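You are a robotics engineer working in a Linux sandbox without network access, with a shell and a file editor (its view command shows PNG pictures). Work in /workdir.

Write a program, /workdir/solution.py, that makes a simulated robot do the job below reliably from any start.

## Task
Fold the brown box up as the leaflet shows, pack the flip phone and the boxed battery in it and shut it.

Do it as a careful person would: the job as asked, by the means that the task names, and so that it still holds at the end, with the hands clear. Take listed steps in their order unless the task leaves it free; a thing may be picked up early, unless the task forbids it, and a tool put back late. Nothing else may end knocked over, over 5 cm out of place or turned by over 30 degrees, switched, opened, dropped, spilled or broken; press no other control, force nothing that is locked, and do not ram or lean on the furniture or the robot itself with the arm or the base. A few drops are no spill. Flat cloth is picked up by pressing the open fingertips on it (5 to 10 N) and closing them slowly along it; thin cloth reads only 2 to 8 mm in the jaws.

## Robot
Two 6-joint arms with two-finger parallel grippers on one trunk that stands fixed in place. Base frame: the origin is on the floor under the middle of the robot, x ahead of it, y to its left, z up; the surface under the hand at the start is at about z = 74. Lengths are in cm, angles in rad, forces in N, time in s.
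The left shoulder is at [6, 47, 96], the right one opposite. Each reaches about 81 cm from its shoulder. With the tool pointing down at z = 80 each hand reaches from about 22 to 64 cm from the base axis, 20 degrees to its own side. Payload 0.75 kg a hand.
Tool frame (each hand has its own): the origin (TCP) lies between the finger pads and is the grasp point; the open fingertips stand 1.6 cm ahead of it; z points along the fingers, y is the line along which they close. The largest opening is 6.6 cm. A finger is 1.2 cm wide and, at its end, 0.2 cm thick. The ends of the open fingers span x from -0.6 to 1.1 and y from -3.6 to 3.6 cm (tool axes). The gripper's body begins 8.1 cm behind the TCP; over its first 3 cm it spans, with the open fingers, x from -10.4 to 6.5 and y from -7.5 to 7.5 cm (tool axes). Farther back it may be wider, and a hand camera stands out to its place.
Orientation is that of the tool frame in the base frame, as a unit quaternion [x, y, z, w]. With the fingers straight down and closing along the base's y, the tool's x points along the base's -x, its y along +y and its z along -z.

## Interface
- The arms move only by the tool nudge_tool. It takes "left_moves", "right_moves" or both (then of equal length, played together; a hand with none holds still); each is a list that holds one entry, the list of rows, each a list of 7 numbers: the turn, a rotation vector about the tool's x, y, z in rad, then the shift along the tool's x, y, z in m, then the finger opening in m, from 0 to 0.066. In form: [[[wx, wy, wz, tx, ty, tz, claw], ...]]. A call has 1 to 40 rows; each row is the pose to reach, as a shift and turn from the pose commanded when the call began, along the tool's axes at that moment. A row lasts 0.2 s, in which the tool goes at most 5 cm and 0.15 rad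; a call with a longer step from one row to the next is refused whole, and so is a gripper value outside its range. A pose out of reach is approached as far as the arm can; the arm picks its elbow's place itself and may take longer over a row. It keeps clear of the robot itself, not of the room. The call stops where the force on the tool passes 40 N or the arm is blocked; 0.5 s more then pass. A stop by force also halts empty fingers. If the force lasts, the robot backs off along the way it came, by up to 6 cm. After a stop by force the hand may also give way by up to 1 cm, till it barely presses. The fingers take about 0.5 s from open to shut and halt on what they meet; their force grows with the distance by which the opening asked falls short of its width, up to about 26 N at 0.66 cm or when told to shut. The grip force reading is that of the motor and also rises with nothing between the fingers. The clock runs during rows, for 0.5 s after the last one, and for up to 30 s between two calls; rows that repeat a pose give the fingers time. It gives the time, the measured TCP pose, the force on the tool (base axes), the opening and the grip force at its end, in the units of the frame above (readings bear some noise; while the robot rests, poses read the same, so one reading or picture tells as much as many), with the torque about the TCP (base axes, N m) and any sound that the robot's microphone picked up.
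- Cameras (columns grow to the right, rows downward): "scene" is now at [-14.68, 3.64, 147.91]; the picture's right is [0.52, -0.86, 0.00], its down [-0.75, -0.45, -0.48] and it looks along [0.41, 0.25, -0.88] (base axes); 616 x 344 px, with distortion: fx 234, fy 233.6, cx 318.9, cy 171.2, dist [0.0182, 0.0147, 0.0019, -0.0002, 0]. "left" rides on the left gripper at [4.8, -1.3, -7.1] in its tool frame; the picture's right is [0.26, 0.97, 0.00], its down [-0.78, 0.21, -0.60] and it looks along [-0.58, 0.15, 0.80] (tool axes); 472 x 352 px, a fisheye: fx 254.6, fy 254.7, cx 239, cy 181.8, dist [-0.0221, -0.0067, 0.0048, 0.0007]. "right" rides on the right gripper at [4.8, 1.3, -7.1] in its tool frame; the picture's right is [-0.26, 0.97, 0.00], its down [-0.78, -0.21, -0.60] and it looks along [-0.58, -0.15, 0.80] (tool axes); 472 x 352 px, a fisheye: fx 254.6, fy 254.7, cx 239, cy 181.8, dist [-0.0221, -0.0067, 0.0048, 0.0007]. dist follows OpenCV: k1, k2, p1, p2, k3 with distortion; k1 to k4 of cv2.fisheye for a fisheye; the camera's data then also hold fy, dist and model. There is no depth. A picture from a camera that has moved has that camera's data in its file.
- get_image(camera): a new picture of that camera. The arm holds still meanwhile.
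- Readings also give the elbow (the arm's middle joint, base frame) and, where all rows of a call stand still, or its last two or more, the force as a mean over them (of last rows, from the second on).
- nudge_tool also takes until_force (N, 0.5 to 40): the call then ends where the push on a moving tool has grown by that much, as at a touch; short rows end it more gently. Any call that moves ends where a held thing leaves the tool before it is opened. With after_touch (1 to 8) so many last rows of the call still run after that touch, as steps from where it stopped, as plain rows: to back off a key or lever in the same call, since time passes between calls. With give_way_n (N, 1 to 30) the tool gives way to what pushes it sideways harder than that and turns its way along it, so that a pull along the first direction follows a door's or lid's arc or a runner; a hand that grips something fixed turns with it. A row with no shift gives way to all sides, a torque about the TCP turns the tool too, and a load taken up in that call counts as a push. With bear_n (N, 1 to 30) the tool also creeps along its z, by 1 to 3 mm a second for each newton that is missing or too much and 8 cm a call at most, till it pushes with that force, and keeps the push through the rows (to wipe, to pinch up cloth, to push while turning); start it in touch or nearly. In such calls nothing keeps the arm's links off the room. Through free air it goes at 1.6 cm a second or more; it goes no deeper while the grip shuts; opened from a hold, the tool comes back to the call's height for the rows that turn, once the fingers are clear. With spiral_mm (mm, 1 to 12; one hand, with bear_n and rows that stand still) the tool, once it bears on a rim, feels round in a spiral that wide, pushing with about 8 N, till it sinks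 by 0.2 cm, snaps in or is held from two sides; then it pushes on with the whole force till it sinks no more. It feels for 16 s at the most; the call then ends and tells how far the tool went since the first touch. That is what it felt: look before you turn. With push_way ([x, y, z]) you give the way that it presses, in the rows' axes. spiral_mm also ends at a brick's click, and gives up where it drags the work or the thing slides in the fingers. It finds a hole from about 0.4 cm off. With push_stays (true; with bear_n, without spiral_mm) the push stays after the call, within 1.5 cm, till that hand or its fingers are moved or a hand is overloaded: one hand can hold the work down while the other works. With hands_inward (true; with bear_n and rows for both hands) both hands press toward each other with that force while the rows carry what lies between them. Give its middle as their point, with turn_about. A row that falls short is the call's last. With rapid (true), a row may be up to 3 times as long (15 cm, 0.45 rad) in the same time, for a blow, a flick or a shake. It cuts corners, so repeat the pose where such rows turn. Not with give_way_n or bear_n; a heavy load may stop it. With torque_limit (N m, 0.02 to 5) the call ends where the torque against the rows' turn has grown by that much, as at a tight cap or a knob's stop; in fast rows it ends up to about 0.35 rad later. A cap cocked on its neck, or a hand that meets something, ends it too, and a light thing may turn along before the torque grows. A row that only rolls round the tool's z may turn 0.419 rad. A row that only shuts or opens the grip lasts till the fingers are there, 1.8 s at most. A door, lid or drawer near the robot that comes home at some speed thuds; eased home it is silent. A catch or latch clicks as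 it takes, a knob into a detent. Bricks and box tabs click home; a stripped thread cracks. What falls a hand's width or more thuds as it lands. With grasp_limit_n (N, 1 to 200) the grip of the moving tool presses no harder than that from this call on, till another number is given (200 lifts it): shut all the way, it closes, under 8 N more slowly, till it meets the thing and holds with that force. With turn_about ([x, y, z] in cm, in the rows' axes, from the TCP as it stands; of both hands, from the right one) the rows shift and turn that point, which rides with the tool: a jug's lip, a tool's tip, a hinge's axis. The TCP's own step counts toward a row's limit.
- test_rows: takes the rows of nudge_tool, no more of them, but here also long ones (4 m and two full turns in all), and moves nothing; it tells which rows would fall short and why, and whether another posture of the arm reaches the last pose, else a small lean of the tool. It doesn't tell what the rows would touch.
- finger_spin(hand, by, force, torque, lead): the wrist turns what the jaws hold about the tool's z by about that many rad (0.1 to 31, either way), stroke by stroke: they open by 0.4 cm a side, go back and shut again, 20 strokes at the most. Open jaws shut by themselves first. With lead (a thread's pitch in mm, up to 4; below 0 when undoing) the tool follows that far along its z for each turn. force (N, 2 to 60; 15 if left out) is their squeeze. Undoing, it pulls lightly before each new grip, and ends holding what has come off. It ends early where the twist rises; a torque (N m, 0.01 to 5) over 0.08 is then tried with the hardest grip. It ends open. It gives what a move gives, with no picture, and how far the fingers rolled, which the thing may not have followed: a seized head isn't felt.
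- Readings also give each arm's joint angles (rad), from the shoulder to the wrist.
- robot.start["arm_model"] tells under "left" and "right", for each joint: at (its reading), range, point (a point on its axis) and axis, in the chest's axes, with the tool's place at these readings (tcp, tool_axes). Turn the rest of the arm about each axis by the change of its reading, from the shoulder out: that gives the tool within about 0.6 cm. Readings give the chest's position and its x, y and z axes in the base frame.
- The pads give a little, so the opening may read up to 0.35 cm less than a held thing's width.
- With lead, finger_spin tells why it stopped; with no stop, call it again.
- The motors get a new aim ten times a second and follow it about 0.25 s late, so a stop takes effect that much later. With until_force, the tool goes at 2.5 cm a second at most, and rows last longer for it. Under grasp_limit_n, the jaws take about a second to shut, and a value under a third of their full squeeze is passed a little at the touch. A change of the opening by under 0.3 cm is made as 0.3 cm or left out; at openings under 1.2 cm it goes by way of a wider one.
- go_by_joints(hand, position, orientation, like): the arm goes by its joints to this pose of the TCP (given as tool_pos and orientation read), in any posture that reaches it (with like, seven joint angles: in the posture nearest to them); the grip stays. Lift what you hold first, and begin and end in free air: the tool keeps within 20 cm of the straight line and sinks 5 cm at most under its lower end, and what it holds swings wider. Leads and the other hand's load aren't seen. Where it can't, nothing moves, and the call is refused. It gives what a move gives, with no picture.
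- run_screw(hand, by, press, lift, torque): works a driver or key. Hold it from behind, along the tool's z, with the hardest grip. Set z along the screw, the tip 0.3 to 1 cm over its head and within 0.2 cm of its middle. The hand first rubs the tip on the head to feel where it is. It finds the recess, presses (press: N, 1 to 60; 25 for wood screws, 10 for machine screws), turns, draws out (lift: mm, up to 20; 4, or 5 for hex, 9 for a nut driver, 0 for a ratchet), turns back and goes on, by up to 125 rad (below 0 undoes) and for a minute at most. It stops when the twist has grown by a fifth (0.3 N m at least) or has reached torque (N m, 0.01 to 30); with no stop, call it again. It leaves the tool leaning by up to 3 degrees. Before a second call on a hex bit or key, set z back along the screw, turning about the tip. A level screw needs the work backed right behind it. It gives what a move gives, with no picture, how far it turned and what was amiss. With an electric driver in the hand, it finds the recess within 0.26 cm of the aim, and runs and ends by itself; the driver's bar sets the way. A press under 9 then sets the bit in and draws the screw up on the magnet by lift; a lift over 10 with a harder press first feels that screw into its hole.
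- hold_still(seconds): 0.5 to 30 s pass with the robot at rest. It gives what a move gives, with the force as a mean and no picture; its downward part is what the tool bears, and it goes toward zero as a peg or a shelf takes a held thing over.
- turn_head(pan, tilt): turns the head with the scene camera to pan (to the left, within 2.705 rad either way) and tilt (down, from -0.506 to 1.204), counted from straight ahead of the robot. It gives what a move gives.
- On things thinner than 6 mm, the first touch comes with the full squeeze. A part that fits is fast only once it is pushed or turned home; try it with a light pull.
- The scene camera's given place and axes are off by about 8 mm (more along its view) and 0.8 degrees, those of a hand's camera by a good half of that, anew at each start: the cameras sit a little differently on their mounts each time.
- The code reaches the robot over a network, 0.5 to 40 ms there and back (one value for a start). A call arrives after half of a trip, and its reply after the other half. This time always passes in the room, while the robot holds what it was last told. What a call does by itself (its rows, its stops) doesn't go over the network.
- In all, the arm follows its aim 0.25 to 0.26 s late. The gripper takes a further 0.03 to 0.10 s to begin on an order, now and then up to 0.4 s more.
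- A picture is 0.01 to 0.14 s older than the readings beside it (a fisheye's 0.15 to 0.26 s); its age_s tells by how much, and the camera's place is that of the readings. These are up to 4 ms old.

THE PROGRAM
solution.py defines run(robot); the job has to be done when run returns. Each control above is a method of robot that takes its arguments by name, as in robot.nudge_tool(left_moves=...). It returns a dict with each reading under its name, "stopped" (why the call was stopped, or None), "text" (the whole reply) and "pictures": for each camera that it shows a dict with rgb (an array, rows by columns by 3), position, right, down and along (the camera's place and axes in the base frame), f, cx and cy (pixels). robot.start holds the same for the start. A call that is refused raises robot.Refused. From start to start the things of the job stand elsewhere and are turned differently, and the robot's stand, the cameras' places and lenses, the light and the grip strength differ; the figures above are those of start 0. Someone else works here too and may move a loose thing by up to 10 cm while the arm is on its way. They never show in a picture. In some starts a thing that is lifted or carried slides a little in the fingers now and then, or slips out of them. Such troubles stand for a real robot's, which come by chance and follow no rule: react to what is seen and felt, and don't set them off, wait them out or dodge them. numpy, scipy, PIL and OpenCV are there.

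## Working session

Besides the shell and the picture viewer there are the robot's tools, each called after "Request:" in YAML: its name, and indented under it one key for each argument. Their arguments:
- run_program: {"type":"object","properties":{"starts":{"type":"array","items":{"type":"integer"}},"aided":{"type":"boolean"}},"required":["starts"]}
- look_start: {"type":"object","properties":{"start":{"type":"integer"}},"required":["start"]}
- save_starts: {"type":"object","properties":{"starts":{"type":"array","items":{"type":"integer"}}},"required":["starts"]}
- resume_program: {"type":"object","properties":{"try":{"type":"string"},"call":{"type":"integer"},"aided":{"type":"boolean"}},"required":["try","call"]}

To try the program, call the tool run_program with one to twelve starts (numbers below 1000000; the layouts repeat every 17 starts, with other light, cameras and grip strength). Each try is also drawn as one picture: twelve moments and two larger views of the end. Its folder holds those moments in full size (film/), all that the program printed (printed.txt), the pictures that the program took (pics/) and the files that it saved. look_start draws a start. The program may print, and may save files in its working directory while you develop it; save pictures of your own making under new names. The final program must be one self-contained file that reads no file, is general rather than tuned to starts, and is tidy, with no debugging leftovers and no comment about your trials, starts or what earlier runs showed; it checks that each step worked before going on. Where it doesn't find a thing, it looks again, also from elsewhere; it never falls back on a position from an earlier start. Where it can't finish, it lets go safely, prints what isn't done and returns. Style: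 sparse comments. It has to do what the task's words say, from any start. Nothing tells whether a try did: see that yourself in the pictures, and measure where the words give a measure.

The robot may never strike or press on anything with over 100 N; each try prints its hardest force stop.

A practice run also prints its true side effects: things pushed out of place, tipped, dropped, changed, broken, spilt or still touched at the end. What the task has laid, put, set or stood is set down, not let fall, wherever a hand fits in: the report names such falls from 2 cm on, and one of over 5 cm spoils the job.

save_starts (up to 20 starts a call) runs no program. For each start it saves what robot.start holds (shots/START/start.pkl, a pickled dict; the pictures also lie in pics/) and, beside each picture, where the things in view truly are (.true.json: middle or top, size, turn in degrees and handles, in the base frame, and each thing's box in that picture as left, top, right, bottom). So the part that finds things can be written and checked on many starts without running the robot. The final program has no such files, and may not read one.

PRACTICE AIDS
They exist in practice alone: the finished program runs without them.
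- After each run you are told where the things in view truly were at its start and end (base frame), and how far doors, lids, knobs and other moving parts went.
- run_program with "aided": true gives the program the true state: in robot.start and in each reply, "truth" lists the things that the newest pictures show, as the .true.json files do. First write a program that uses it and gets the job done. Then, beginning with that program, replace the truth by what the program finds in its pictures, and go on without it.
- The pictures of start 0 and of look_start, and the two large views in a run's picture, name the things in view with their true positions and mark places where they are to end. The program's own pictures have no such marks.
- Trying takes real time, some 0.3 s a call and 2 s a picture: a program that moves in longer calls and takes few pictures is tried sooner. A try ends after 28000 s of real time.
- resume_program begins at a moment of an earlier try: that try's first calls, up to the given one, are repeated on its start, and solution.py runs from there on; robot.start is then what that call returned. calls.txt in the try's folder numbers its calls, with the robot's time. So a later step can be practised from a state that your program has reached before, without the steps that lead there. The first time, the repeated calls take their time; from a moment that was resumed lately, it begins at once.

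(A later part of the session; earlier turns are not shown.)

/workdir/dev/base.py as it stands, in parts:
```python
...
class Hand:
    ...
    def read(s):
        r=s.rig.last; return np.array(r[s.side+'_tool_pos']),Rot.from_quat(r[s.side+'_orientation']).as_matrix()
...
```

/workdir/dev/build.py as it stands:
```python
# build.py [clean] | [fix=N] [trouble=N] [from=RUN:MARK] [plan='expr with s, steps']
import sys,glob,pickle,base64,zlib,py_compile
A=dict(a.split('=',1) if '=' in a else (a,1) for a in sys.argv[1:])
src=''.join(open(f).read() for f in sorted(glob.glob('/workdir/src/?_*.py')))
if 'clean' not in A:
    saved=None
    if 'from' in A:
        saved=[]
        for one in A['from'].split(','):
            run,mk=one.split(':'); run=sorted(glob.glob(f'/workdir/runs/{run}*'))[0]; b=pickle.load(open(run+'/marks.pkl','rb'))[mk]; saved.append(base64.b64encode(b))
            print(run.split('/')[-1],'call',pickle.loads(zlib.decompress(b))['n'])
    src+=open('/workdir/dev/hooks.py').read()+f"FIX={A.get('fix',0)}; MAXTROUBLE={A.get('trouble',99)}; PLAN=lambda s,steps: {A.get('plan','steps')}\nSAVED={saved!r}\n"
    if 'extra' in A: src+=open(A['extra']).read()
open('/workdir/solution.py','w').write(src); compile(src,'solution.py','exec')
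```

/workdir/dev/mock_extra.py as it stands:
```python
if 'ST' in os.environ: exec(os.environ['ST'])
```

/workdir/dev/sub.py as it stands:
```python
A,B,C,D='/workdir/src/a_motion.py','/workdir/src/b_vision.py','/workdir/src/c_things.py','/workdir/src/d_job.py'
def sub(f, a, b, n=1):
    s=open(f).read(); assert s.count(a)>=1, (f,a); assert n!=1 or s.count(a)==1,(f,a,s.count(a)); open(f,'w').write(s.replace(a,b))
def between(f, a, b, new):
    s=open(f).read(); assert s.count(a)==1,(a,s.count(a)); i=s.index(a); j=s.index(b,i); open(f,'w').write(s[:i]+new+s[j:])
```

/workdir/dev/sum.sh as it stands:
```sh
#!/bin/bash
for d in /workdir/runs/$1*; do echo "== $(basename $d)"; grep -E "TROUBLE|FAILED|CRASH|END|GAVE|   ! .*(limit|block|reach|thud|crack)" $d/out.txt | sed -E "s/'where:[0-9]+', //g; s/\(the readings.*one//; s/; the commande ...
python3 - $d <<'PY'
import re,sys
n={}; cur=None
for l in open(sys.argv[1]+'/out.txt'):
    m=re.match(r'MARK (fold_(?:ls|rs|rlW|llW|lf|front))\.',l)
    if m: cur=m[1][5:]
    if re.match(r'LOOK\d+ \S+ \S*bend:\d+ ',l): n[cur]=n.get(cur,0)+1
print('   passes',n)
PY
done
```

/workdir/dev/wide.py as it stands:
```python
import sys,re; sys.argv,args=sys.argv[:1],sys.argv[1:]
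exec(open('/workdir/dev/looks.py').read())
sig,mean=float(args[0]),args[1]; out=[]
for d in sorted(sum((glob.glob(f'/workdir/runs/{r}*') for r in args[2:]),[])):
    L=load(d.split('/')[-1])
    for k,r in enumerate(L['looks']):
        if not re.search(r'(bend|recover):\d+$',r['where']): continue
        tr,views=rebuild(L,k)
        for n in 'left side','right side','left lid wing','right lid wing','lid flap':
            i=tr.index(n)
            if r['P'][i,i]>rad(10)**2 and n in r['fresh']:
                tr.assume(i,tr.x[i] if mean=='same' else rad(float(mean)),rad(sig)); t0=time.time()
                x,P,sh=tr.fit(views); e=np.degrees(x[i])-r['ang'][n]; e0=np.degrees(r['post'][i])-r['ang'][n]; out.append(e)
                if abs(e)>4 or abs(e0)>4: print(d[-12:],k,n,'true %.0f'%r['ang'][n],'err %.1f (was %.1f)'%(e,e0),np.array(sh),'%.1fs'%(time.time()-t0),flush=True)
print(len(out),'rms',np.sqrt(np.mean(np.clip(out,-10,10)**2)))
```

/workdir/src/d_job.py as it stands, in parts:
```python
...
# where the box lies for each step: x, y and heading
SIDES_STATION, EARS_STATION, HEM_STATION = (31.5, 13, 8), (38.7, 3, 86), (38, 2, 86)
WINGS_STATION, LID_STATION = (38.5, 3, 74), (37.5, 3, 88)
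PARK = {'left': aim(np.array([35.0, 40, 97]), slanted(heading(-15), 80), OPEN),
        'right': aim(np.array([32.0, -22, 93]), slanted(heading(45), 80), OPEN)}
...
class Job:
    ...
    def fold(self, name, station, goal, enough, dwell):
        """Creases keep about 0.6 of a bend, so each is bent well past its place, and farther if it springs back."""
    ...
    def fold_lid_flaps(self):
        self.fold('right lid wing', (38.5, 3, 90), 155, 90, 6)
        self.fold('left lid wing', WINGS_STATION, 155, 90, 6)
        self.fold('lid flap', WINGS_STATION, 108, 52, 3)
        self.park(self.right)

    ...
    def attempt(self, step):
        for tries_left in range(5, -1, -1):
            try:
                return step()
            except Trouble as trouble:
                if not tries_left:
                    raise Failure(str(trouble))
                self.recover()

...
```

```bash
cd /workdir && python3 - <<'EOF'
exec(open('/workdir/dev/sub.py').read())
sub(D,"""SIDES_STATION, EARS_STATION, HEM_STATION = (31.5, 13, 8), (38.7, 3, 86), (38, 2, 86)
WINGS_STATION, LID_STATION = (38.5, 3, 74), (37.5, 3, 88)
""","""SIDES_STATION, EARS_STATION, HEM_STATION = (31.5, 13, -2), (38.7, 3, 86), (38, 2, 86)
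WING_STATION, FLAP_STATION, LID_STATION = (40, 3, 94), (38.5, 3, 74), (37.5, 3, 88)
""")
sub(D,"self.fold('right lid wing', (38.5, 3, 90), 155, 90, 6)","self.fold('right lid wing', WING_STATION, 155, 90, 6)")
sub(D,"WINGS_STATION","FLAP_STATION",2)
sub(D,"""        for tries_left in range(5, -1, -1):""","""        for tries_left in range(7, -1, -1):""")
EOF
Q5=4.2 python3 dev/mock.py 12 1 5 | cut -c1-150; python3 dev/build.py fix=0 trouble=8
```

```text
start 12 [ 35.8  17.  -12. ] (array([50.1, 40.5]), 49.0) (array([ 50.8, -13. ]), 194.0)
  call 0 ['right'] {'reach': 2.0} survey:175/park:170
  call 142 ['left'] {'hands': 1.4} fold_ears:460/fold_ear:428
  call 189 ['right'] {'table': 1.8} fold_front:587/raise_front_wall:498
  call 284 ['right'] {'q5': 4.2} _lid_flaps:385/fold:372/hold_hem:789/approach:158/travel:165
  call 307 ['right'] {'q5': 3.8} fold_lid_flaps:386/park:170
  call 308 ['right'] {'q5': 4.1} fold_lid_flaps:386/park:170
  call 362 ['left'] {'card': 1.2} shut:893/swing_lid:842
  call 365 ['left'] {'card': 1.5} shut:893/swing_lid:846
  end calls 382 t 857 pics 182 cpu 14
start 1 [ 37.2  15.3 -13. ] (array([48.8, 40.7]), 165.0) (array([ 45.6, -14.4]), 37.0)
  call 130 ['left'] {'hands': 1.4} fold_ears:460/fold_ear:428
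  call 177 ['right'] {'table': 1.8} fold_front:587/raise_front_wall:498
  call 272 ['right'] {'q5': 4.2} _lid_flaps:385/fold:372/hold_hem:789/approach:158/travel:165
  call 295 ['right'] {'q5': 3.8} fold_lid_flaps:386/park:170
  call 296 ['right'] {'q5': 4.1} fold_lid_flaps:386/park:170
  call 322 ['left'] {'leaflet': 1.5} pack_things:778/pack:755/take:680
  call 323 ['left'] {'leaflet': 0.7} pack_things:778/pack:755/take:682
  call 324 ['left'] {'leaflet': 0.7} pack_things:778/pack:755/take:684
  call 325 ['left'] {'leaflet': 1.2} pack_things:778/pack:756/carry:700
  call 350 ['left'] {'card': 1.2} shut:893/swing_lid:842
  call 353 ['left'] {'card': 1.5} shut:893/swing_lid:846
  end calls 370 t 836 pics 178 cpu 13
start 5 [ 38.   19.9 -10. ] (array([53.2, 40.4]), 172.0) (array([46.7, -6.5]), 39.0)
  call 136 ['left'] {'hands': 1.4} fold_ears:460/fold_ear:428
  call 183 ['right'] {'table': 1.8} fold_front:587/raise_front_wall:498
  call 278 ['right'] {'q5': 4.2} _lid_flaps:385/fold:372/hold_hem:789/approach:158/travel:165
  call 301 ['right'] {'q5': 3.8} fold_lid_flaps:386/park:170
  call 302 ['right'] {'q5': 4.1} fold_lid_flaps:386/park:170
  call 326 ['left'] {'leaflet': 1.8} pack_things:778/pack:755/take:668/travel:165
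  call 328 ['left'] {'leaflet': 0.4} pack_things:778/pack:755/take:680
  call 329 ['left'] {'leaflet': -0.5} pack_things:778/pack:755/take:682
  call 330 ['left'] {'leaflet': -0.5} pack_things:778/pack:755/take:684
  call 331 ['left'] {'leaflet': 0.0} pack_things:778/pack:756/carry:700
  call 356 ['left'] {'card': 1.2} shut:893/swing_lid:842
  call 359 ['left'] {'card': 1.5} shut:893/swing_lid:846
  end calls 376 t 846 pics 180 cpu 15
```

Request:
run_program:
  starts: [23,24,26,30,31,27,29,25]
  aided: true

```text
start 23: the program ran to its end; ended at 1097 s after 737 calls; force stops 1, the hardest at 46 N; side effects: none; picture: runs/054_start23/film.png
truly, at the start (base frame, cm): brown box middle [37.3, 15.5, 74.1], turned -87.0 degrees; flip phone middle [42.2, 42.7, 74.9], turned -9.0 degrees; brown box inside top [37.5, 15.5, 74.3], turned -87.0 degrees; boxed battery middle [35.1, -5.7, 74.8], turned -18.0 degrees; brown box right front ear middle [29.9, 3.8, 74.1], turned to -0.0 degrees (shut 90.0, open 0.0); brown box right side middle [37.9, 4.2, 74.1], turned to 0.0 degrees (shut 90.0, open 0.0); brown box wall top middle [27.0, 14.9, 74.1], turned to -0.0 degrees (shut 90.0, open 0.0); brown box front wall middle [29.5, 15.0, 74.1], turned to -0.0 degrees (shut 90.0, open 0.0); brown box inner wall middle [24.6, 14.8, 74.1], turned to -0.0 degrees (shut 90.0, open 0.0); brown box right back ear middle [45.7, 4.6, 74.1], turned to 0.0 degrees (shut 90.0, open 0.0); brown box back wall middle [45.1, 15.9, 74.1], turned to -0.0 degrees (shut 90.0, open 0.0); brown box left front ear middle [28.7, 26.3, 74.1], turned to -0.0 degrees (shut 90.0, open 0.0); brown box left side middle [36.7, 26.8, 74.1], turned to 0.0 degrees (shut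 90.0, open 0.0); brown box right lid wing middle [53.2, 6.1, 74.1], turned to 0.0 degrees (shut 90.0, open 0.0); brown box lid middle [52.4, 16.3, 74.1], turned to -0.0 degrees (shut 90.0, open 0.0); brown box left back ear middle [44.5, 27.2, 74.1], turned to 0.0 degrees (shut 90.0, open 0.0)
truly, at the end (base frame, cm): brown box middle [37.8, 1.3, 74.1], turned -1.0 degrees; brown box inside top [37.8, 1.5, 74.3], turned -1.0 degrees; red charging lead middle [34.0, -30.9, 74.2]; brown box wall top middle [37.7, -4.1, 78.4], turned to 94.2 degrees (shut 90.0, open 0.0); red small plug middle [47.1, -27.7, 74.4], turned -90.0 degrees; brown box left front ear middle [31.2, -3.9, 76.3], turned to 89.5 degrees (shut 90.0, open 0.0); brown box front wall middle [37.7, -4.4, 76.3], turned to 89.3 degrees (shut 90.0, open 0.0); brown box inner wall middle [37.7, -3.7, 76.3], turned to 84.9 degrees (shut 90.0, open 0.0); brown box lid flap middle [37.7, -3.2, 76.5], turned to 85.3 degrees (shut 90.0, open 0.0); red large plug middle [47.1, -34.1, 74.4], turned -90.0 degrees; yellow charging lead middle [34.0, -43.7, 74.2]; brown box lid middle [37.8, 2.0, 78.3], turned to 94.2 degrees (shut 90.0, open 0.0); brown box left side middle [28.6, 1.5, 76.3], turned to 89.9 degrees (shut 90.0, open 0.0); brown box left lid wing middle [29.3, 1.9, 76.8], turned to 96.5 degrees (shut 90.0, open 0.0); yellow small plug middle [47.1, -40.5, 74.4], turned -90.0 degrees; brown box right side middle [46.9, 1.1, 76.3], turned to 89.8 degrees (shut 90.0, open 0.0)
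truly, parts that move: brown box right front ear turns from 90 (shut) to 0 (open) degrees: -0 at the start, -22.8 to 156.1 on the way, 89.5 at the end; brown box right side turns from 90 (shut) to 0 (open) degrees: 0 at the start, 0 to 146.2 on the way, 89.8 at the end; brown box wall top turns from 90 (shut) to 0 (open) degrees: -0 at the start, -0.1 to 98 on the way, 94.2 at the end; brown box front wall turns from 90 (shut) to 0 (open) degrees: -0 at the start, -0.2 to 90.8 on the way, 89.3 at the end; brown box inner wall turns from 90 (shut) to 0 (open) degrees: -0 at the start, -0 to 106.5 on the way, 84.9 at the end; brown box right back ear turns from 90 (shut) to 0 (open) degrees: 0 at the start, -23.2 to 155.1 on the way, 89.3 at the end; brown box back wall turns from 90 (shut) to 0 (open) degrees: -0 at the start, -0.4 to 90.6 on the way, 87.2 at the end; brown box left front ear turns from 90 (shut) to 0 (open) degrees: -0 at the start, -51.9 to 156.2 on the way, 89.5 at the end

start 24: the program ran to its end; ended at 703 s after 490 calls; force stops 0; side effects: none; picture: runs/054_start24/film.png
truly, at the start (base frame, cm): brown box middle [31.3, 20.6, 74.1], turned -63.0 degrees; flip phone middle [31.4, 53.1, 74.9], turned 47.0 degrees; brown box inside top [31.5, 20.7, 74.3], turned -63.0 degrees; boxed battery middle [30.8, -14.8, 74.8], turned 161.0 degrees; brown box right front ear middle [29.3, 6.9, 74.1], turned to -0.0 degrees (shut 90.0, open 0.0); brown box right side middle [36.4, 10.5, 74.1], turned to 0.0 degrees (shut 90.0, open 0.0); brown box wall top middle [22.1, 15.9, 74.1], turned to -0.0 degrees (shut 90.0, open 0.0); brown box front wall middle [24.3, 17.1, 74.1], turned to -0.0 degrees (shut 90.0, open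 0.0); brown box inner wall middle [19.9, 14.8, 74.1], turned to -0.0 degrees (shut 90.0, open 0.0); brown box right back ear middle [43.3, 14.0, 74.1], turned to 0.0 degrees (shut 90.0, open 0.0); brown box back wall middle [38.3, 24.1, 74.1], turned to -0.0 degrees (shut 90.0, open 0.0); brown box left back ear middle [33.1, 34.2, 74.1], turned to 0.0 degrees (shut 90.0, open 0.0); brown box left lid wing middle [40.4, 36.7, 74.1], turned to 0.0 degrees (shut 90.0, open 0.0); brown box left front ear middle [19.0, 27.1, 74.1], turned to -0.0 degrees (shut 90.0, open 0.0); brown box right lid wing middle [49.7, 18.4, 74.1], turned to 0.0 degrees (shut 90.0, open 0.0); brown box left side middle [26.2, 30.7, 74.1], turned to 0.0 degrees (shut 90.0, open 0.0)
truly, at the end (base frame, cm): brown box middle [37.7, 1.9, 74.2], turned -1.0 degrees; flip phone middle [31.4, 53.1, 74.9], turned 47.0 degrees; brown box inside top [37.7, 2.1, 74.3], turned -1.0 degrees; boxed battery middle [50.6, -14.1, 74.8], turned -171.0 degrees; red charging lead middle [29.0, -25.9, 74.2]; red small plug middle [42.1, -22.7, 74.4], turned -90.0 degrees; red large plug middle [42.1, -29.1, 74.4], turned -90.0 degrees; brown box inner wall middle [37.4, -10.8, 74.2], turned to -0.0 degrees (shut 90.0, open 0.0); brown box wall top middle [37.5, -8.4, 74.2], turned to 0.9 degrees (shut 90.0, open 0.0); brown box left front ear middle [31.0, -3.3, 76.5], turned to 89.4 degrees (shut 90.0, open 0.0); yellow charging lead middle [29.0, -38.7, 74.2]; yellow small plug middle [42.1, -35.5, 74.4], turned -90.0 degrees; brown box front wall middle [37.5, -5.9, 74.2], turned to -0.0 degrees (shut 90.0, open 0.0); brown box right front ear middle [44.9, -5.3, 76.5], turned to 49.2 degrees (shut 90.0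, open 0.0); brown box lid flap middle [38.2, 23.9, 74.1], turned to -0.0 degrees (shut 90.0, open 0.0); yellow large plug middle [42.1, -41.9, 74.4], turned -90.0 degrees
truly, parts that move: brown box right front ear turns from 90 (shut) to 0 (open) degrees: -0 at the start, -13 to 100.4 on the way, 49.2 at the end; brown box right side turns from 90 (shut) to 0 (open) degrees: 0 at the start, -0.1 to 142.5 on the way, 84.4 at the end; brown box wall top turns from 90 (shut) to 0 (open) degrees: -0 at the start, -0 to 0.9 on the way, 0.9 at the end; brown box front wall turns from 90 (shut) to 0 (open) degrees: -0 at the start, -0.2 to 1.1 on the way, -0 at the end; brown box inner wall turns from 90 (shut) to 0 (open) degrees: -0 at the start, -0 to -0 on the way, -0 at the end; brown box right back ear turns from 90 (shut) to 0 (open) degrees: 0 at the start, -13.3 to 0.4 on the way, -0.5 at the end; brown box back wall turns from 90 (shut) to 0 (open) degrees: -0 at the start, -0.6 to 0.8 on the way, -0 at the end; brown box left back ear turns from 90 (shut) to 0 (open) degrees: 0 at the start, -54 to 154.6 on the way, 89.5 at the end
Not done: folding the ears, folding the front wall, folding the wings and the flap, packing, shutting the lid (the box is not where it should be).

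start 26: the program ran to its end; ended at 1505 s after 908 calls; force stops 3, the hardest at 56 N; side effects: return box lid is still touched; picture: runs/054_start26/film.png
truly, at the start (base frame, cm): brown box middle [37.4, 13.7, 74.1], turned -103.0 degrees; flip phone middle [49.8, 35.9, 74.9], turned -149.0 degrees; brown box inside top [37.6, 13.7, 74.3], turned -103.0 degrees; boxed battery middle [41.2, -11.1, 74.8], turned 177.0 degrees; brown box right side middle [34.8, 2.7, 74.1], turned to 0.0 degrees (shut 90.0, open 0.0); brown box right back ear middle [42.4, 0.9, 74.1], turned to 0.0 degrees (shut 90.0, open 0.0); brown box right front ear middle [27.0, 4.5, 74.1], turned to -0.0 degrees (shut 90.0, open 0.0); brown box right lid wing middle [50.0, 0.2, 74.1], turned to 0.0 degrees (shut 90.0, open 0.0); brown box left front ear middle [32.1, 26.5, 74.1], turned to -0.0 degrees (shut 90.0, open 0.0); brown box left side middle [40.0, 24.7, 74.1], turned to 0.0 degrees (shut 90.0, open 0.0); brown box back wall middle [45.0, 11.9, 74.1], turned to -0.0 degrees (shut 90.0, open 0.0); brown box front wall middle [29.8, 15.5, 74.1], turned to -0.0 degrees (shut 90.0, open 0.0); brown box wall top middle [27.4, 16.1, 74.1], turned to -0.0 degrees (shut 90.0, open 0.0); brown box left back ear middle [47.5, 22.9, 74.1], turned to 0.0 degrees (shut 90.0, open 0.0); brown box lid middle [52.1, 10.3, 74.1], turned to -0.0 degrees (shut 90.0, open 0.0); brown box inner wall middle [25.0, 16.6, 74.1], turned to -0.0 degrees (shut 90.0, open 0.0)
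truly, at the end (base frame, cm): brown box middle [38.0, -7.0, 74.1], turned 0.0 degrees; flip phone middle [36.2, -6.6, 75.2], turned 179.0 degrees; brown box inside top [38.0, -6.9, 74.3], turned 0.0 degrees; boxed battery middle [43.5, -6.4, 75.1], turned -180.0 degrees; brown box lid middle [38.0, 2.6, 81.7], turned to 52.0 degrees (shut 90.0, open 0.0); brown box lid flap middle [38.0, 1.3, 87.3], turned to 77.7 degrees (shut 90.0, open 0.0); brown box right lid wing middle [47.1, 1.1, 82.0], turned to 75.2 degrees (shut 90.0, open 0.0); brown box left lid wing middle [29.5, 1.1, 82.0], turned to 96.6 degrees (shut 90.0, open 0.0); brown box back wall middle [38.0, 0.4, 75.4], turned to 33.7 degrees (shut 90.0, open 0.0); brown box right back ear middle [44.8, -1.8, 76.3], turned to 90.3 degrees (shut 90.0, open 0.0); brown box wall top middle [38.0, -12.4, 78.4], turned to 93.6 degrees (shut 90.0, open 0.0); brown box right side middle [47.2, -7.1, 76.3], turned to 89.6 degrees (shut 90.0, open 0.0); brown box left side middle [28.9, -7.0, 76.3], turned to 90.0 degrees (shut 90.0, open 0.0); brown box front wall middle [38.0, -12.7, 76.3], turned to 89.3 degrees (shut 90.0, open 0.0); brown box inner wall middle [38.0, -12.0, 76.3], turned to 85.4 degrees (shut 90.0, open 0.0); red charging lead middle [34.0, -30.9, 74.2]
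truly, parts that move: brown box right side turns from 90 (shut) to 0 (open) degrees: 0 at the start, 0 to 156.1 on the way, 89.6 at the end; brown box right back ear turns from 90 (shut) to 0 (open) degrees: 0 at the start, -55.4 to 156.5 on the way, 90.3 at the end; brown box right front ear turns from 90 (shut) to 0 (open) degrees: -0 at the start, -55 to 157.7 on the way, 89.5 at the end; brown box right lid wing turns from 90 (shut) to 0 (open) degrees: 0 at the start, 0 to 143.8 on the way, 75.2 at the end; brown box left front ear turns from 90 (shut) to 0 (open) degrees: -0 at the start, -65.2 to 154.1 on the way, 89.5 at the end; brown box left side turns from 90 (shut) to 0 (open) degrees: 0 at the start, 0 to 156.7 on the way, 90 at the end; brown box back wall turns from 90 (shut) to 0 (open) degrees: -0 at the start, -0.9 to 91.1 on the way, 33.7 at the end; brown box front wall turns from 90 (shut) to 0 (open) degrees: -0 at the start, -0.2 to 90.7 on the way, 89.3 at the end

start 30: the program ran to its end; ended at 1057 s after 690 calls; force stops 0; side effects: none; picture: runs/054_start30/film.png
truly, at the start (base frame, cm): brown box middle [35.3, 12.7, 74.1], turned -79.0 degrees; flip phone middle [44.7, 41.4, 74.9], turned -177.0 degrees; brown box inside top [35.4, 12.7, 74.3], turned -79.0 degrees; boxed battery middle [42.2, -5.8, 74.8], turned 121.0 degrees; brown box right side middle [37.4, 1.6, 74.1], turned to 0.0 degrees (shut 90.0, open 0.0); brown box right front ear middle [29.5, 0.1, 74.1], turned to -0.0 degrees (shut 90.0, open 0.0); brown box right back ear middle [45.0, 3.1, 74.1], turned to 0.0 degrees (shut 90.0, open 0.0); brown box front wall middle [27.6, 11.2, 74.1], turned to -0.0 degrees (shut 90.0,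 open 0.0); brown box wall top middle [25.1, 10.7, 74.1], turned to -0.0 degrees (shut 90.0, open 0.0); brown box inner wall middle [22.7, 10.3, 74.1], turned to -0.0 degrees (shut 90.0, open 0.0); brown box back wall middle [43.0, 14.2, 74.1], turned to -0.0 degrees (shut 90.0, open 0.0); brown box right lid wing middle [52.3, 5.6, 74.1], turned to 0.0 degrees (shut 90.0, open 0.0); red small plug middle [42.1, -22.7, 74.4], turned -90.0 degrees; brown box lid middle [50.1, 15.6, 74.1], turned to -0.0 degrees (shut 90.0, open 0.0); red charging lead middle [29.0, -25.9, 74.2]; brown box left back ear middle [40.7, 25.3, 74.1], turned to 0.0 degrees (shut 90.0, open 0.0)
truly, at the end (base frame, cm): brown box inside top [37.7, 1.7, 74.3], turned 0.0 degrees; red charging lead middle [29.0, -25.9, 74.2]; red small plug middle [42.1, -22.7, 74.4], turned -90.0 degrees; red large plug middle [42.2, -29.1, 74.4], turned -90.0 degrees; brown box wall top middle [37.7, -3.8, 78.4], turned to 94.2 degrees (shut 90.0, open 0.0); brown box left front ear middle [31.2, -3.8, 76.3], turned to 89.5 degrees (shut 90.0, open 0.0); brown box front wall middle [37.7, -4.2, 76.3], turned to 89.3 degrees (shut 90.0, open 0.0); yellow small plug middle [42.1, -35.5, 74.4], turned -90.0 degrees; yellow charging lead middle [29.0, -38.7, 74.2]; brown box inner wall middle [37.7, -3.5, 76.3], turned to 84.8 degrees (shut 90.0, open 0.0); brown box lid flap middle [37.7, -3.0, 76.6], turned to 85.7 degrees (shut 90.0, open 0.0); brown box lid middle [37.7, 2.2, 78.4], turned to 93.7 degrees (shut 90.0, open 0.0); brown box left side middle [28.5, 1.6, 76.3], turned to 89.8 degrees (shut 90.0, open 0.0); brown box left lid wing middle [29.1, 2.0, 76.8], turned to 95.4 degrees (shut 90.0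, open 0.0); yellow large plug middle [42.2, -41.9, 74.4], turned -90.0 degrees; brown box right side middle [46.8, 1.5, 76.3], turned to 89.8 degrees (shut 90.0, open 0.0)
truly, parts that move: brown box right side turns from 90 (shut) to 0 (open) degrees: 0 at the start, 0 to 148 on the way, 89.8 at the end; brown box right front ear turns from 90 (shut) to 0 (open) degrees: -0 at the start, -27.7 to 156.5 on the way, 89.5 at the end; brown box right back ear turns from 90 (shut) to 0 (open) degrees: 0 at the start, -27.8 to 157.4 on the way, 89.3 at the end; brown box front wall turns from 90 (shut) to 0 (open) degrees: -0 at the start, -0.3 to 90.7 on the way, 89.3 at the end; brown box wall top turns from 90 (shut) to 0 (open) degrees: -0 at the start, -0.1 to 98.4 on the way, 94.2 at the end; brown box inner wall turns from 90 (shut) to 0 (open) degrees: -0 at the start, -0.4 to 98.5 on the way, 84.8 at the end; brown box back wall turns from 90 (shut) to 0 (open) degrees: -0 at the start, -0.7 to 90.6 on the way, 87.1 at the end; brown box right lid wing turns from 90 (shut) to 0 (open) degrees: 0 at the start, 0 to 162.9 on the way, 94.9 at the end

start 31: the program ran to its end; ended at 1082 s after 720 calls; force stops 1, the hardest at 62 N; side effects: none; picture: runs/054_start31/film.png
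truly, at the start (base frame, cm): brown box middle [37.2, 8.6, 74.1], turned -82.0 degrees; flip phone middle [30.8, 37.3, 74.9], turned -78.0 degrees; brown box inside top [37.3, 8.7, 74.3], turned -82.0 degrees; boxed battery middle [53.7, -10.7, 74.8], turned 57.0 degrees; brown box right side middle [38.6, -2.6, 74.1], turned to 0.0 degrees (shut 90.0, open 0.0); brown box right front ear middle [30.7, -3.6, 74.1], turned to -0.0 degrees (shut 90.0, open 0.0); brown box left side middle [35.7, 19.9, 74.1], turned to 0.0 degrees (shut 90.0, open 0.0); brown box left back ear middle [43.4, 20.9, 74.1], turned to 0.0 degrees (shut 90.0, open 0.0); brown box right back ear middle [46.3, -1.5, 74.1], turned to 0.0 degrees (shut 90.0, open 0.0); brown box front wall middle [29.4, 7.6, 74.1], turned to -0.0 degrees (shut 90.0, open 0.0); brown box wall top middle [26.9, 7.3, 74.1], turned to -0.0 degrees (shut 90.0, open 0.0); brown box left front ear middle [27.7, 18.8, 74.1], turned to -0.0 degrees (shut 90.0, open 0.0); brown box inner wall middle [24.5, 7.0, 74.1], turned to -0.0 degrees (shut 90.0, open 0.0); brown box left lid wing middle [51.1, 20.8, 74.1], turned to 0.0 degrees (shut 90.0, open 0.0); brown box back wall middle [44.9, 9.7, 74.1], turned to -0.0 degrees (shut 90.0, open 0.0); brown box right lid wing middle [53.7, 0.5, 74.1], turned to 0.0 degrees (shut 90.0, open 0.0)
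truly, at the end (base frame, cm): brown box inside top [37.4, 2.8, 74.3], turned -2.0 degrees; red charging lead middle [29.0, -30.9, 74.2]; red small plug middle [42.1, -27.7, 74.4], turned -90.0 degrees; red large plug middle [42.1, -34.1, 74.4], turned -90.0 degrees; brown box wall top middle [37.2, -2.7, 78.4], turned to 94.1 degrees (shut 90.0, open 0.0); brown box front wall middle [37.2, -3.0, 76.3], turned to 89.3 degrees (shut 90.0, open 0.0); brown box inner wall middle [37.3, -2.3, 76.3], turned to 84.9 degrees (shut 90.0, open 0.0); brown box lid flap middle [37.3, -1.9, 76.4], turned to 85.0 degrees (shut 90.0, open 0.0); yellow small plug middle [42.1, -40.5, 74.4], turned -90.0 degrees; yellow charging lead middle [29.0, -43.7, 74.2]; brown box lid middle [37.5, 3.4, 78.3], turned to 94.5 degrees (shut 90.0, open 0.0); brown box left side middle [28.3, 3.0, 76.3], turned to 90.3 degrees (shut 90.0, open 0.0); brown box left lid wing middle [29.0, 3.5, 76.8], turned to 99.2 degrees (shut 90.0, open 0.0); brown box right side middle [46.6, 2.3, 76.3], turned to 89.8 degrees (shut 90.0, open 0.0); yellow large plug middle [42.1, -46.9, 74.4], turned -90.0 degrees; brown box left back ear middle [30.9, 8.2, 76.3], turned to 89.4 degrees (shut 90.0, open 0.0)
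truly, parts that move: brown box right side turns from 90 (shut) to 0 (open) degrees: 0 at the start, 0 to 142.4 on the way, 89.8 at the end; brown box right front ear turns from 90 (shut) to 0 (open) degrees: -0 at the start, -13 to 156 on the way, 89.5 at the end; brown box left side turns from 90 (shut) to 0 (open) degrees: 0 at the start, -0.1 to 155 on the way, 90.3 at the end; brown box left back ear turns from 90 (shut) to 0 (open) degrees: 0 at the start, -60.7 to 157.9 on the way, 89.4 at the end; brown box right back ear turns from 90 (shut) to 0 (open) degrees: 0 at the start, -13.2 to 156.6 on the way, 89.3 at the end; brown box front wall turns from 90 (shut) to 0 (open) degrees: -0 at the start, -0.2 to 90.9 on the way, 89.3 at the end; brown box wall top turns from 90 (shut) to 0 (open) degrees: -0 at the start, -0.1 to 98.1 on the way, 94.1 at the end; brown box left front ear turns from 90 (shut) to 0 (open) degrees: -0 at the start, -60.7 to 154.9 on the way, 89.6 at the end

start 27: the program ran to its end; ended at 1130 s after 769 calls; force stops 1, the hardest at 40 N; side effects: none; picture: runs/054_start27/film.png
truly, at the start (base frame, cm): brown box middle [41.9, 18.7, 74.1], turned -104.0 degrees; flip phone middle [53.5, 40.0, 74.9], turned 122.0 degrees; brown box inside top [42.0, 18.6, 74.3], turned -104.0 degrees; boxed battery middle [49.8, -14.1, 74.8], turned 146.0 degrees; brown box right front ear middle [31.3, 9.6, 74.1], turned to -0.0 degrees (shut 90.0, open 0.0); brown box right side middle [39.1, 7.7, 74.1], turned to 0.0 degrees (shut 90.0, open 0.0); brown box right back ear middle [46.7, 5.8, 74.1], turned to 0.0 degrees (shut 90.0, open 0.0); brown box front wall middle [34.3, 20.6, 74.1], turned to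 0.0 degrees (shut 90.0, open 0.0); brown box wall top middle [31.8, 21.2, 74.1], turned to -0.0 degrees (shut 90.0, open 0.0); brown box inner wall middle [29.5, 21.8, 74.1], turned to -0.0 degrees (shut 90.0, open 0.0); brown box right lid wing middle [54.3, 5.0, 74.2], turned to 0.0 degrees (shut 90.0, open 0.0); brown box left front ear middle [36.8, 31.6, 74.1], turned to -0.0 degrees (shut 90.0, open 0.0); brown box back wall middle [49.4, 16.8, 74.1], turned to 0.0 degrees (shut 90.0, open 0.0); brown box left side middle [44.6, 29.7, 74.1], turned to 0.0 degrees (shut 90.0, open 0.0); brown box left back ear middle [52.1, 27.8, 74.1], turned to 0.0 degrees (shut 90.0, open 0.0); red charging lead middle [34.0, -30.9, 74.2]
truly, at the end (base frame, cm): brown box inside top [38.2, 2.0, 74.3], turned 0.0 degrees; red charging lead middle [34.0, -30.9, 74.2]; red small plug middle [47.1, -27.7, 74.4], turned -90.0 degrees; brown box wall top middle [38.3, -3.5, 78.4], turned to 93.8 degrees (shut 90.0, open 0.0); brown box left front ear middle [31.8, -3.6, 76.3], turned to 89.5 degrees (shut 90.0, open 0.0); brown box front wall middle [38.3, -3.9, 76.3], turned to 89.3 degrees (shut 90.0, open 0.0); red large plug middle [47.1, -34.1, 74.4], turned -90.0 degrees; brown box inner wall middle [38.3, -3.2, 76.3], turned to 85.2 degrees (shut 90.0, open 0.0); brown box lid flap middle [38.3, -2.7, 76.6], turned to 85.8 degrees (shut 90.0, open 0.0); yellow charging lead middle [34.0, -43.7, 74.2]; brown box left side middle [29.1, 1.7, 76.3], turned to 89.8 degrees (shut 90.0, open 0.0); brown box left lid wing middle [29.7, 2.2, 76.8], turned to 98.0 degrees (shut 90.0, open 0.0); brown box lid middle [38.2, 2.5, 78.4], turned to 93.6 degrees (shut 90.0, open 0.0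); yellow small plug middle [47.1, -40.5, 74.4], turned -90.0 degrees; brown box right side middle [47.4, 1.9, 76.3], turned to 89.8 degrees (shut 90.0, open 0.0); yellow large plug middle [47.1, -46.9, 74.4], turned -90.0 degrees
truly, parts that move: brown box right front ear turns from 90 (shut) to 0 (open) degrees: -0 at the start, -27.8 to 157 on the way, 89.5 at the end; brown box right side turns from 90 (shut) to 0 (open) degrees: 0 at the start, 0 to 148.2 on the way, 89.8 at the end; brown box right back ear turns from 90 (shut) to 0 (open) degrees: 0 at the start, -27.8 to 157.1 on the way, 89.3 at the end; brown box front wall turns from 90 (shut) to 0 (open) degrees: 0 at the start, -0.2 to 90.7 on the way, 89.3 at the end; brown box wall top turns from 90 (shut) to 0 (open) degrees: -0 at the start, -0.1 to 98.3 on the way, 93.8 at the end; brown box inner wall turns from 90 (shut) to 0 (open) degrees: -0 at the start, -0.1 to 104.6 on the way, 85.2 at the end; brown box right lid wing turns from 90 (shut) to 0 (open) degrees: 0 at the start, 0 to 164.8 on the way, 96.4 at the end; brown box left front ear turns from 90 (shut) to 0 (open) degrees: -0 at the start, -26.5 to 154.8 on the way, 89.5 at the end

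start 29: the program ran to its end; ended at 1098 s after 717 calls; force stops 0; side effects: none; picture: runs/054_start29/film.png
truly, at the start (base frame, cm): brown box middle [35.8, 17.0, 74.1], turned -102.0 degrees; flip phone middle [50.1, 40.5, 74.9], turned 49.0 degrees; brown box inside top [35.9, 17.0, 74.3], turned -102.0 degrees; boxed battery middle [50.8, -13.0, 74.8], turned 104.0 degrees; brown box left front ear middle [30.2, 29.7, 74.1], turned to -0.0 degrees (shut 90.0, open 0.0); brown box left side middle [38.0, 28.1, 74.1], turned to 0.0 degrees (shut 90.0, open 0.0); brown box left back ear middle [45.6, 26.5, 74.1], turned to 0.0 degrees (shut 90.0, open 0.0); brown box front wall middle [28.1, 18.6, 74.1], turned to -0.0 degrees (shut 90.0, open 0.0); brown box wall top middle [25.7, 19.1, 74.1], turned to -0.0 degrees (shut 90.0, open 0.0); brown box inner wall middle [23.3, 19.6, 74.1], turned to -0.0 degrees (shut 90.0, open 0.0); yellow large plug middle [47.1, -46.9, 74.4], turned -90.0 degrees; brown box back wall middle [43.5, 15.5, 74.1], turned to -0.0 degrees (shut 90.0, open 0.0); brown box left lid wing middle [52.9, 24.0, 74.1], turned to 0.0 degrees (shut 90.0, open 0.0); yellow charging lead middle [34.0, -43.7, 74.2]; yellow small plug middle [47.1, -40.5, 74.4], turned -90.0 degrees; brown box lid middle [50.6, 14.0, 74.1], turned to -0.0 degrees (shut 90.0, open 0.0)
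truly, at the end (base frame, cm): brown box inside top [37.9, 2.9, 74.3], turned 1.0 degrees; red charging lead middle [34.0, -30.9, 74.2]; red small plug middle [47.1, -27.7, 74.4], turned -90.0 degrees; brown box wall top middle [37.9, -2.6, 78.4], turned to 94.0 degrees (shut 90.0, open 0.0); brown box left front ear middle [31.5, -2.7, 76.3], turned to 89.5 degrees (shut 90.0, open 0.0); brown box front wall middle [37.9, -2.9, 76.3], turned to 89.3 degrees (shut 90.0, open 0.0); brown box inner wall middle [37.9, -2.2, 76.3], turned to 85.0 degrees (shut 90.0, open 0.0); brown box lid flap middle [37.9, -1.8, 76.6], turned to 86.1 degrees (shut 90.0, open 0.0); red large plug middle [47.1, -34.1, 74.4], turned -90.0 degrees; yellow charging lead middle [34.0, -43.7, 74.2]; brown box left side middle [28.7, 2.6, 76.3], turned to 89.9 degrees (shut 90.0, open 0.0); brown box left lid wing middle [29.3, 3.1, 76.9], turned to 96.0 degrees (shut 90.0, open 0.0); brown box lid middle [37.8, 3.5, 78.4], turned to 93.3 degrees (shut 90.0, open 0.0); yellow small plug middle [47.1, -40.5, 74.4], turned -90.0 degrees; brown box right side middle [47.0, 2.9, 76.3], turned to 89.8 degrees (shut 90.0, open 0.0); brown box left back ear middle [31.1, 8.0, 76.3], turned to 89.3 degrees (shut 90.0, open 0.0)
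truly, parts that move: brown box left front ear turns from 90 (shut) to 0 (open) degrees: -0 at the start, -61.2 to 154.9 on the way, 89.5 at the end; brown box left side turns from 90 (shut) to 0 (open) degrees: 0 at the start, 0 to 155.4 on the way, 89.9 at the end; brown box left back ear turns from 90 (shut) to 0 (open) degrees: 0 at the start, -61.2 to 154.5 on the way, 89.3 at the end; brown box front wall turns from 90 (shut) to 0 (open) degrees: -0 at the start, -0.5 to 90.7 on the way, 89.3 at the end; brown box wall top turns from 90 (shut) to 0 (open) degrees: -0 at the start, -0.1 to 98.5 on the way, 94 at the end; brown box inner wall turns from 90 (shut) to 0 (open) degrees: -0 at the start, -0.4 to 110.1 on the way, 85 at the end; brown box back wall turns from 90 (shut) to 0 (open) degrees: -0 at the start, -0.7 to 90.6 on the way, 87.1 at the end; brown box left lid wing turns from 90 (shut) to 0 (open) degrees: 0 at the start, 0 to 165 on the way, 96 at the end

start 25: the program ran to its end; ended at 1178 s after 784 calls; force stops 1, the hardest at 41 N; side effects: none; picture: runs/054_start25/film.png
truly, at the start (base frame, cm): brown box middle [34.4, 15.3, 74.1], turned -57.0 degrees; flip phone middle [45.1, 47.9, 74.9], turned -76.0 degrees; brown box inside top [34.5, 15.4, 74.3], turned -57.0 degrees; boxed battery middle [45.2, -8.8, 74.8], turned -80.0 degrees; brown box right front ear middle [33.7, 1.4, 74.1], turned to -0.0 degrees (shut 90.0, open 0.0); brown box inner wall middle [23.6, 8.4, 74.1], turned to -0.0 degrees (shut 90.0, open 0.0); brown box wall top middle [25.7, 9.7, 74.1], turned to -0.0 degrees (shut 90.0, open 0.0); brown box front wall middle [27.8, 11.0, 74.1], turned to -0.0 degrees (shut 90.0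, open 0.0); brown box left lid wing middle [41.7, 32.2, 74.1], turned to 0.0 degrees (shut 90.0, open 0.0); brown box left back ear middle [34.8, 29.0, 74.1], turned to 0.0 degrees (shut 90.0, open 0.0); brown box right side middle [40.5, 5.8, 74.1], turned to 0.0 degrees (shut 90.0, open 0.0); brown box left side middle [28.2, 24.8, 74.1], turned to 0.0 degrees (shut 90.0, open 0.0); brown box right back ear middle [47.0, 10.0, 74.1], turned to 0.0 degrees (shut 90.0, open 0.0); brown box lid middle [47.1, 23.5, 74.1], turned to -0.0 degrees (shut 90.0, open 0.0); brown box left front ear middle [21.5, 20.4, 74.1], turned to -0.0 degrees (shut 90.0, open 0.0); brown box back wall middle [40.9, 19.5, 74.1], turned to -0.0 degrees (shut 90.0, open 0.0)
truly, at the end (base frame, cm): brown box inside top [37.6, 2.3, 74.3], turned 2.0 degrees; red charging lead middle [29.0, -30.9, 74.2]; red small plug middle [42.1, -27.7, 74.4], turned -90.0 degrees; brown box wall top middle [37.9, -3.2, 78.4], turned to 94.0 degrees (shut 90.0, open 0.0); red large plug middle [42.1, -34.1, 74.4], turned -90.0 degrees; brown box front wall middle [37.9, -3.6, 76.3], turned to 89.3 degrees (shut 90.0, open 0.0); brown box inner wall middle [37.9, -2.9, 76.3], turned to 85.0 degrees (shut 90.0, open 0.0); brown box lid flap middle [37.8, -2.4, 76.5], turned to 85.4 degrees (shut 90.0, open 0.0); yellow small plug middle [42.1, -40.5, 74.4], turned -90.0 degrees; brown box left side middle [28.5, 1.7, 76.3], turned to 89.8 degrees (shut 90.0, open 0.0); brown box lid middle [37.6, 2.8, 78.3], turned to 94.0 degrees (shut 90.0, open 0.0); brown box left lid wing middle [29.0, 2.3, 76.8], turned to 93.3 degrees (shut 90.0, open 0.0); yellow charging lead middle [29.0, -43.7, 74.2]; yellow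 large plug middle [42.1, -46.9, 74.4], turned -90.0 degrees; brown box right side middle [46.8, 2.5, 76.3], turned to 89.8 degrees (shut 90.0, open 0.0); brown box left back ear middle [30.7, 7.2, 76.3], turned to 89.3 degrees (shut 90.0, open 0.0)
truly, parts that move: brown box right front ear turns from 90 (shut) to 0 (open) degrees: -0 at the start, -20.6 to 155.8 on the way, 89.5 at the end; brown box inner wall turns from 90 (shut) to 0 (open) degrees: -0 at the start, -0.1 to 108.9 on the way, 85 at the end; brown box wall top turns from 90 (shut) to 0 (open) degrees: -0 at the start, -0.1 to 98 on the way, 94 at the end; brown box front wall turns from 90 (shut) to 0 (open) degrees: -0 at the start, -0.2 to 90.7 on the way, 89.3 at the end; brown box left lid wing turns from 90 (shut) to 0 (open) degrees: 0 at the start, 0 to 159.6 on the way, 93.3 at the end; brown box left back ear turns from 90 (shut) to 0 (open) degrees: 0 at the start, -27.8 to 155.4 on the way, 89.3 at the end; brown box right side turns from 90 (shut) to 0 (open) degrees: 0 at the start, 0 to 145.4 on the way, 89.8 at the end; brown box left side turns from 90 (shut) to 0 (open) degrees: 0 at the start, 0 to 148.1 on the way, 89.8 at the end
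```

```bash
cd /workdir; cp -r src dev/src_054; bash dev/sum.sh 054 200 8
```

```text
== 054_start23
   ! #494 left hand out of reach, approached as far as the arm can: row 1 (row 1: the arm cant take that pose from this posture; short by 0.0 cm and 0.07 rad)
   ! #496 stopped in row 3 (left hand): the force on the tool passed its limit at 46 N 
TROUBLE #496 stopped in row 3 (left hand): the force on the tool passed its limit at 46 N  [fold_lid_flaps:1253, fold:1243, bend:1227, path:215]
END t=1097 {rfe: 90, rs: 90, wt: 94, fw: 89, iw: 85, rbe: 89, bw: 87, lfe: 90, ls: 90, rlW: 96, l: 94, lbe: 89, llW: 96, lf: 85}
   passes {'ls': 5, 'rs': 6, 'front': 2, 'rlW': 4, 'llW': 3, 'lf': 3}
== 054_start24
TROUBLE #56 the jaws missed the boxed battery [clear_table:1606, set_aside:1598, take:1556]
LOOK43 #301 fold_ears:1330/fold_ear:1318 FAILED [0.07 0.3 ] dpose [ -1.7  -1.4 -11.6] rfe=49(+34.7) rs=84(+60.0) rbe=-1(-10.2)
LOOK52 #345 fold_ears:1330/fold_ear:1290/approach:1029 FAILED [0.41 0.91] dpose [ 0.2 -0.  -0.5] rfe=49(+44.7) rs=84(+59.8) rbe=-0(-10.1)
LOOK54 #345 fold_ears:1330/fold_ear:1290/approach:1029 FAILED [0.4  0.94] dpose [ 0.2 -0.  -0.5] rfe=49(+44.9) rs=84(+60.0) rbe=-0(-5.0)
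TROUBLE #345 the box is not where it should be [fold_ears:1330, fold_ear:1290, approach:1029, look:1015]
LOOK57 #365 fold_ears:1330/fold_ear:1290/approach:1029 FAILED [0.35 0.94] dpose [ 0.3 -0.  -0.4] rfe=49(+44.9) rs=84(+60.1) rbe=-0(-23.1)
LOOK59 #365 fold_ears:1330/fold_ear:1290/approach:1029 FAILED [0.35 0.94] dpose [ 0.3 -0.  -0.4] rfe=49(+45.0) rs=84(+60.2) rbe=-0(-23.3)
TROUBLE #365 the box is not where it should be [fold_ears:1330, fold_ear:1290, approach:1029, look:1015]
   passes {'ls': 4, 'rs': 6}
== 054_start25
   ! #105 stopped in row 2 (left hand): the force on the tool passed its limit at 41 N 
TROUBLE #105 stopped in row 2 (left hand): the force on the tool passed its limit at 41 N  [fold_sides:1249, fold:1243, bend:1223, path:215]
END t=1178 {rfe: 90, iw: 85, wt: 94, fw: 89, llW: 93, lbe: 89, rs: 90, ls: 90, rbe: 89, l: 94, lfe: 90, bw: 87, lf: 85, rlW: 96}
   passes {'ls': 4, 'rs': 7, 'front': 3, 'rlW': 7, 'llW': 3, 'lf': 4}
== 054_start26
   ! #458 left hand out of reach, approached as far as the arm can: row 1 (row 1: the arm cant take that pose from this posture; short by 0.0 cm and 0.087 rad)
   ! #460 stopped in row 3 (left hand): the force on the tool passed its limit at 56 N 
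TROUBLE #460 stopped in row 3 (left hand): the force on the tool passed its limit at 56 N  [fold_lid_flaps:1253, fold:1243, bend:1227, path:215]
   ! #491 left hand out of reach, approached as far as the arm can: row 1 (row 1: the arm cant take that pose from this posture; short by 0.0 cm and 0.07 rad)
   ! #493 stopped in row 9 (left hand): the force on the tool passed its limit at 43 N 
TROUBLE #493 stopped in row 9 (left hand): the force on the tool passed its limit at 43 N  [fold_lid_flaps:1253, fold:1243, bend:1227, path:215]
   ! #511 left hand out of reach, approached as far as the arm can: row 1 (row 1: the arm cant take that pose from this posture; short by 0.0 cm and 0.087 rad)
   ! #525 left hand out of reach, approached as far as the arm can: row 1 (row 1: the arm cant take that pose from this posture; short by 0.0 cm and 0.087 rad)
   passes {'ls': 5, 'rs': 5, 'front': 2, 'rlW': 8, 'llW': 3, 'lf': 3}
== 054_start27
   ! #111 stopped in row 13 (left hand): the force on the tool passed its limit at 40 N 
TROUBLE #111 stopped in row 13 (left hand): the force on the tool passed its limit at 40 N  [fold_sides:1249, fold:1243, bend:1220, path:215]
LOOK93 #647 645/move_box:1134/carry_box:1110/approach:1029 FAILED [0.43 0.99] dpose [0.3 1.  0.5] wt=94(-3.2) iw=85(+3.3)
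END t=1130 {rfe: 90, rs: 90, rbe: 89, fw: 89, wt: 94, iw: 85, rlW: 96, lfe: 90, bw: 87, ls: 90, lbe: 89, l: 94, llW: 98, lf: 86}
   passes {'ls': 3, 'rs': 6, 'front': 2, 'rlW': 4, 'llW': 5, 'lf': 4}
== 054_start29
LOOK85 #595 645/move_box:1134/carry_box:1110/approach:1029 FAILED [0.44 0.98] dpose [1.1 0.5 0.1] wt=94(-3.2) iw=85(+3.2)
END t=1098 {lfe: 90, ls: 90, lbe: 89, fw: 89, wt: 94, iw: 85, bw: 87, llW: 96, l: 93, rs: 90, rbe: 89, rfe: 90, rlW: 96, lf: 86}
   passes {'ls': 4, 'rs': 6, 'front': 3, 'rlW': 3, 'llW': 3, 'lf': 3}
== 054_start30
END t=1057 {rs: 90, rfe: 90, rbe: 89, fw: 89, wt: 94, iw: 85, bw: 87, rlW: 95, l: 94, lbe: 89, ls: 90, llW: 95, lfe: 90, lf: 86}
   passes {'ls': 5, 'rs': 6, 'front': 2, 'rlW': 4, 'llW': 4, 'lf': 3}
== 054_start31
   ! #71 stopped in row 3 (left hand): the force on the tool passed its limit at 62 N 
TROUBLE #71 stopped in row 3 (left hand): the force on the tool passed its limit at 62 N  [clear_table:1608, set_aside:1598, take:1552, path:215, drive_:1852]
END t=1082 {rs: 90, rfe: 90, ls: 90, lbe: 89, rbe: 89, fw: 89, wt: 94, lfe: 90, iw: 85, llW: 99, bw: 87, rlW: 97, l: 94, lf: 85}
   passes {'ls': 4, 'rs': 6, 'front': 2, 'rlW': 5, 'llW': 3, 'lf': 2}
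```

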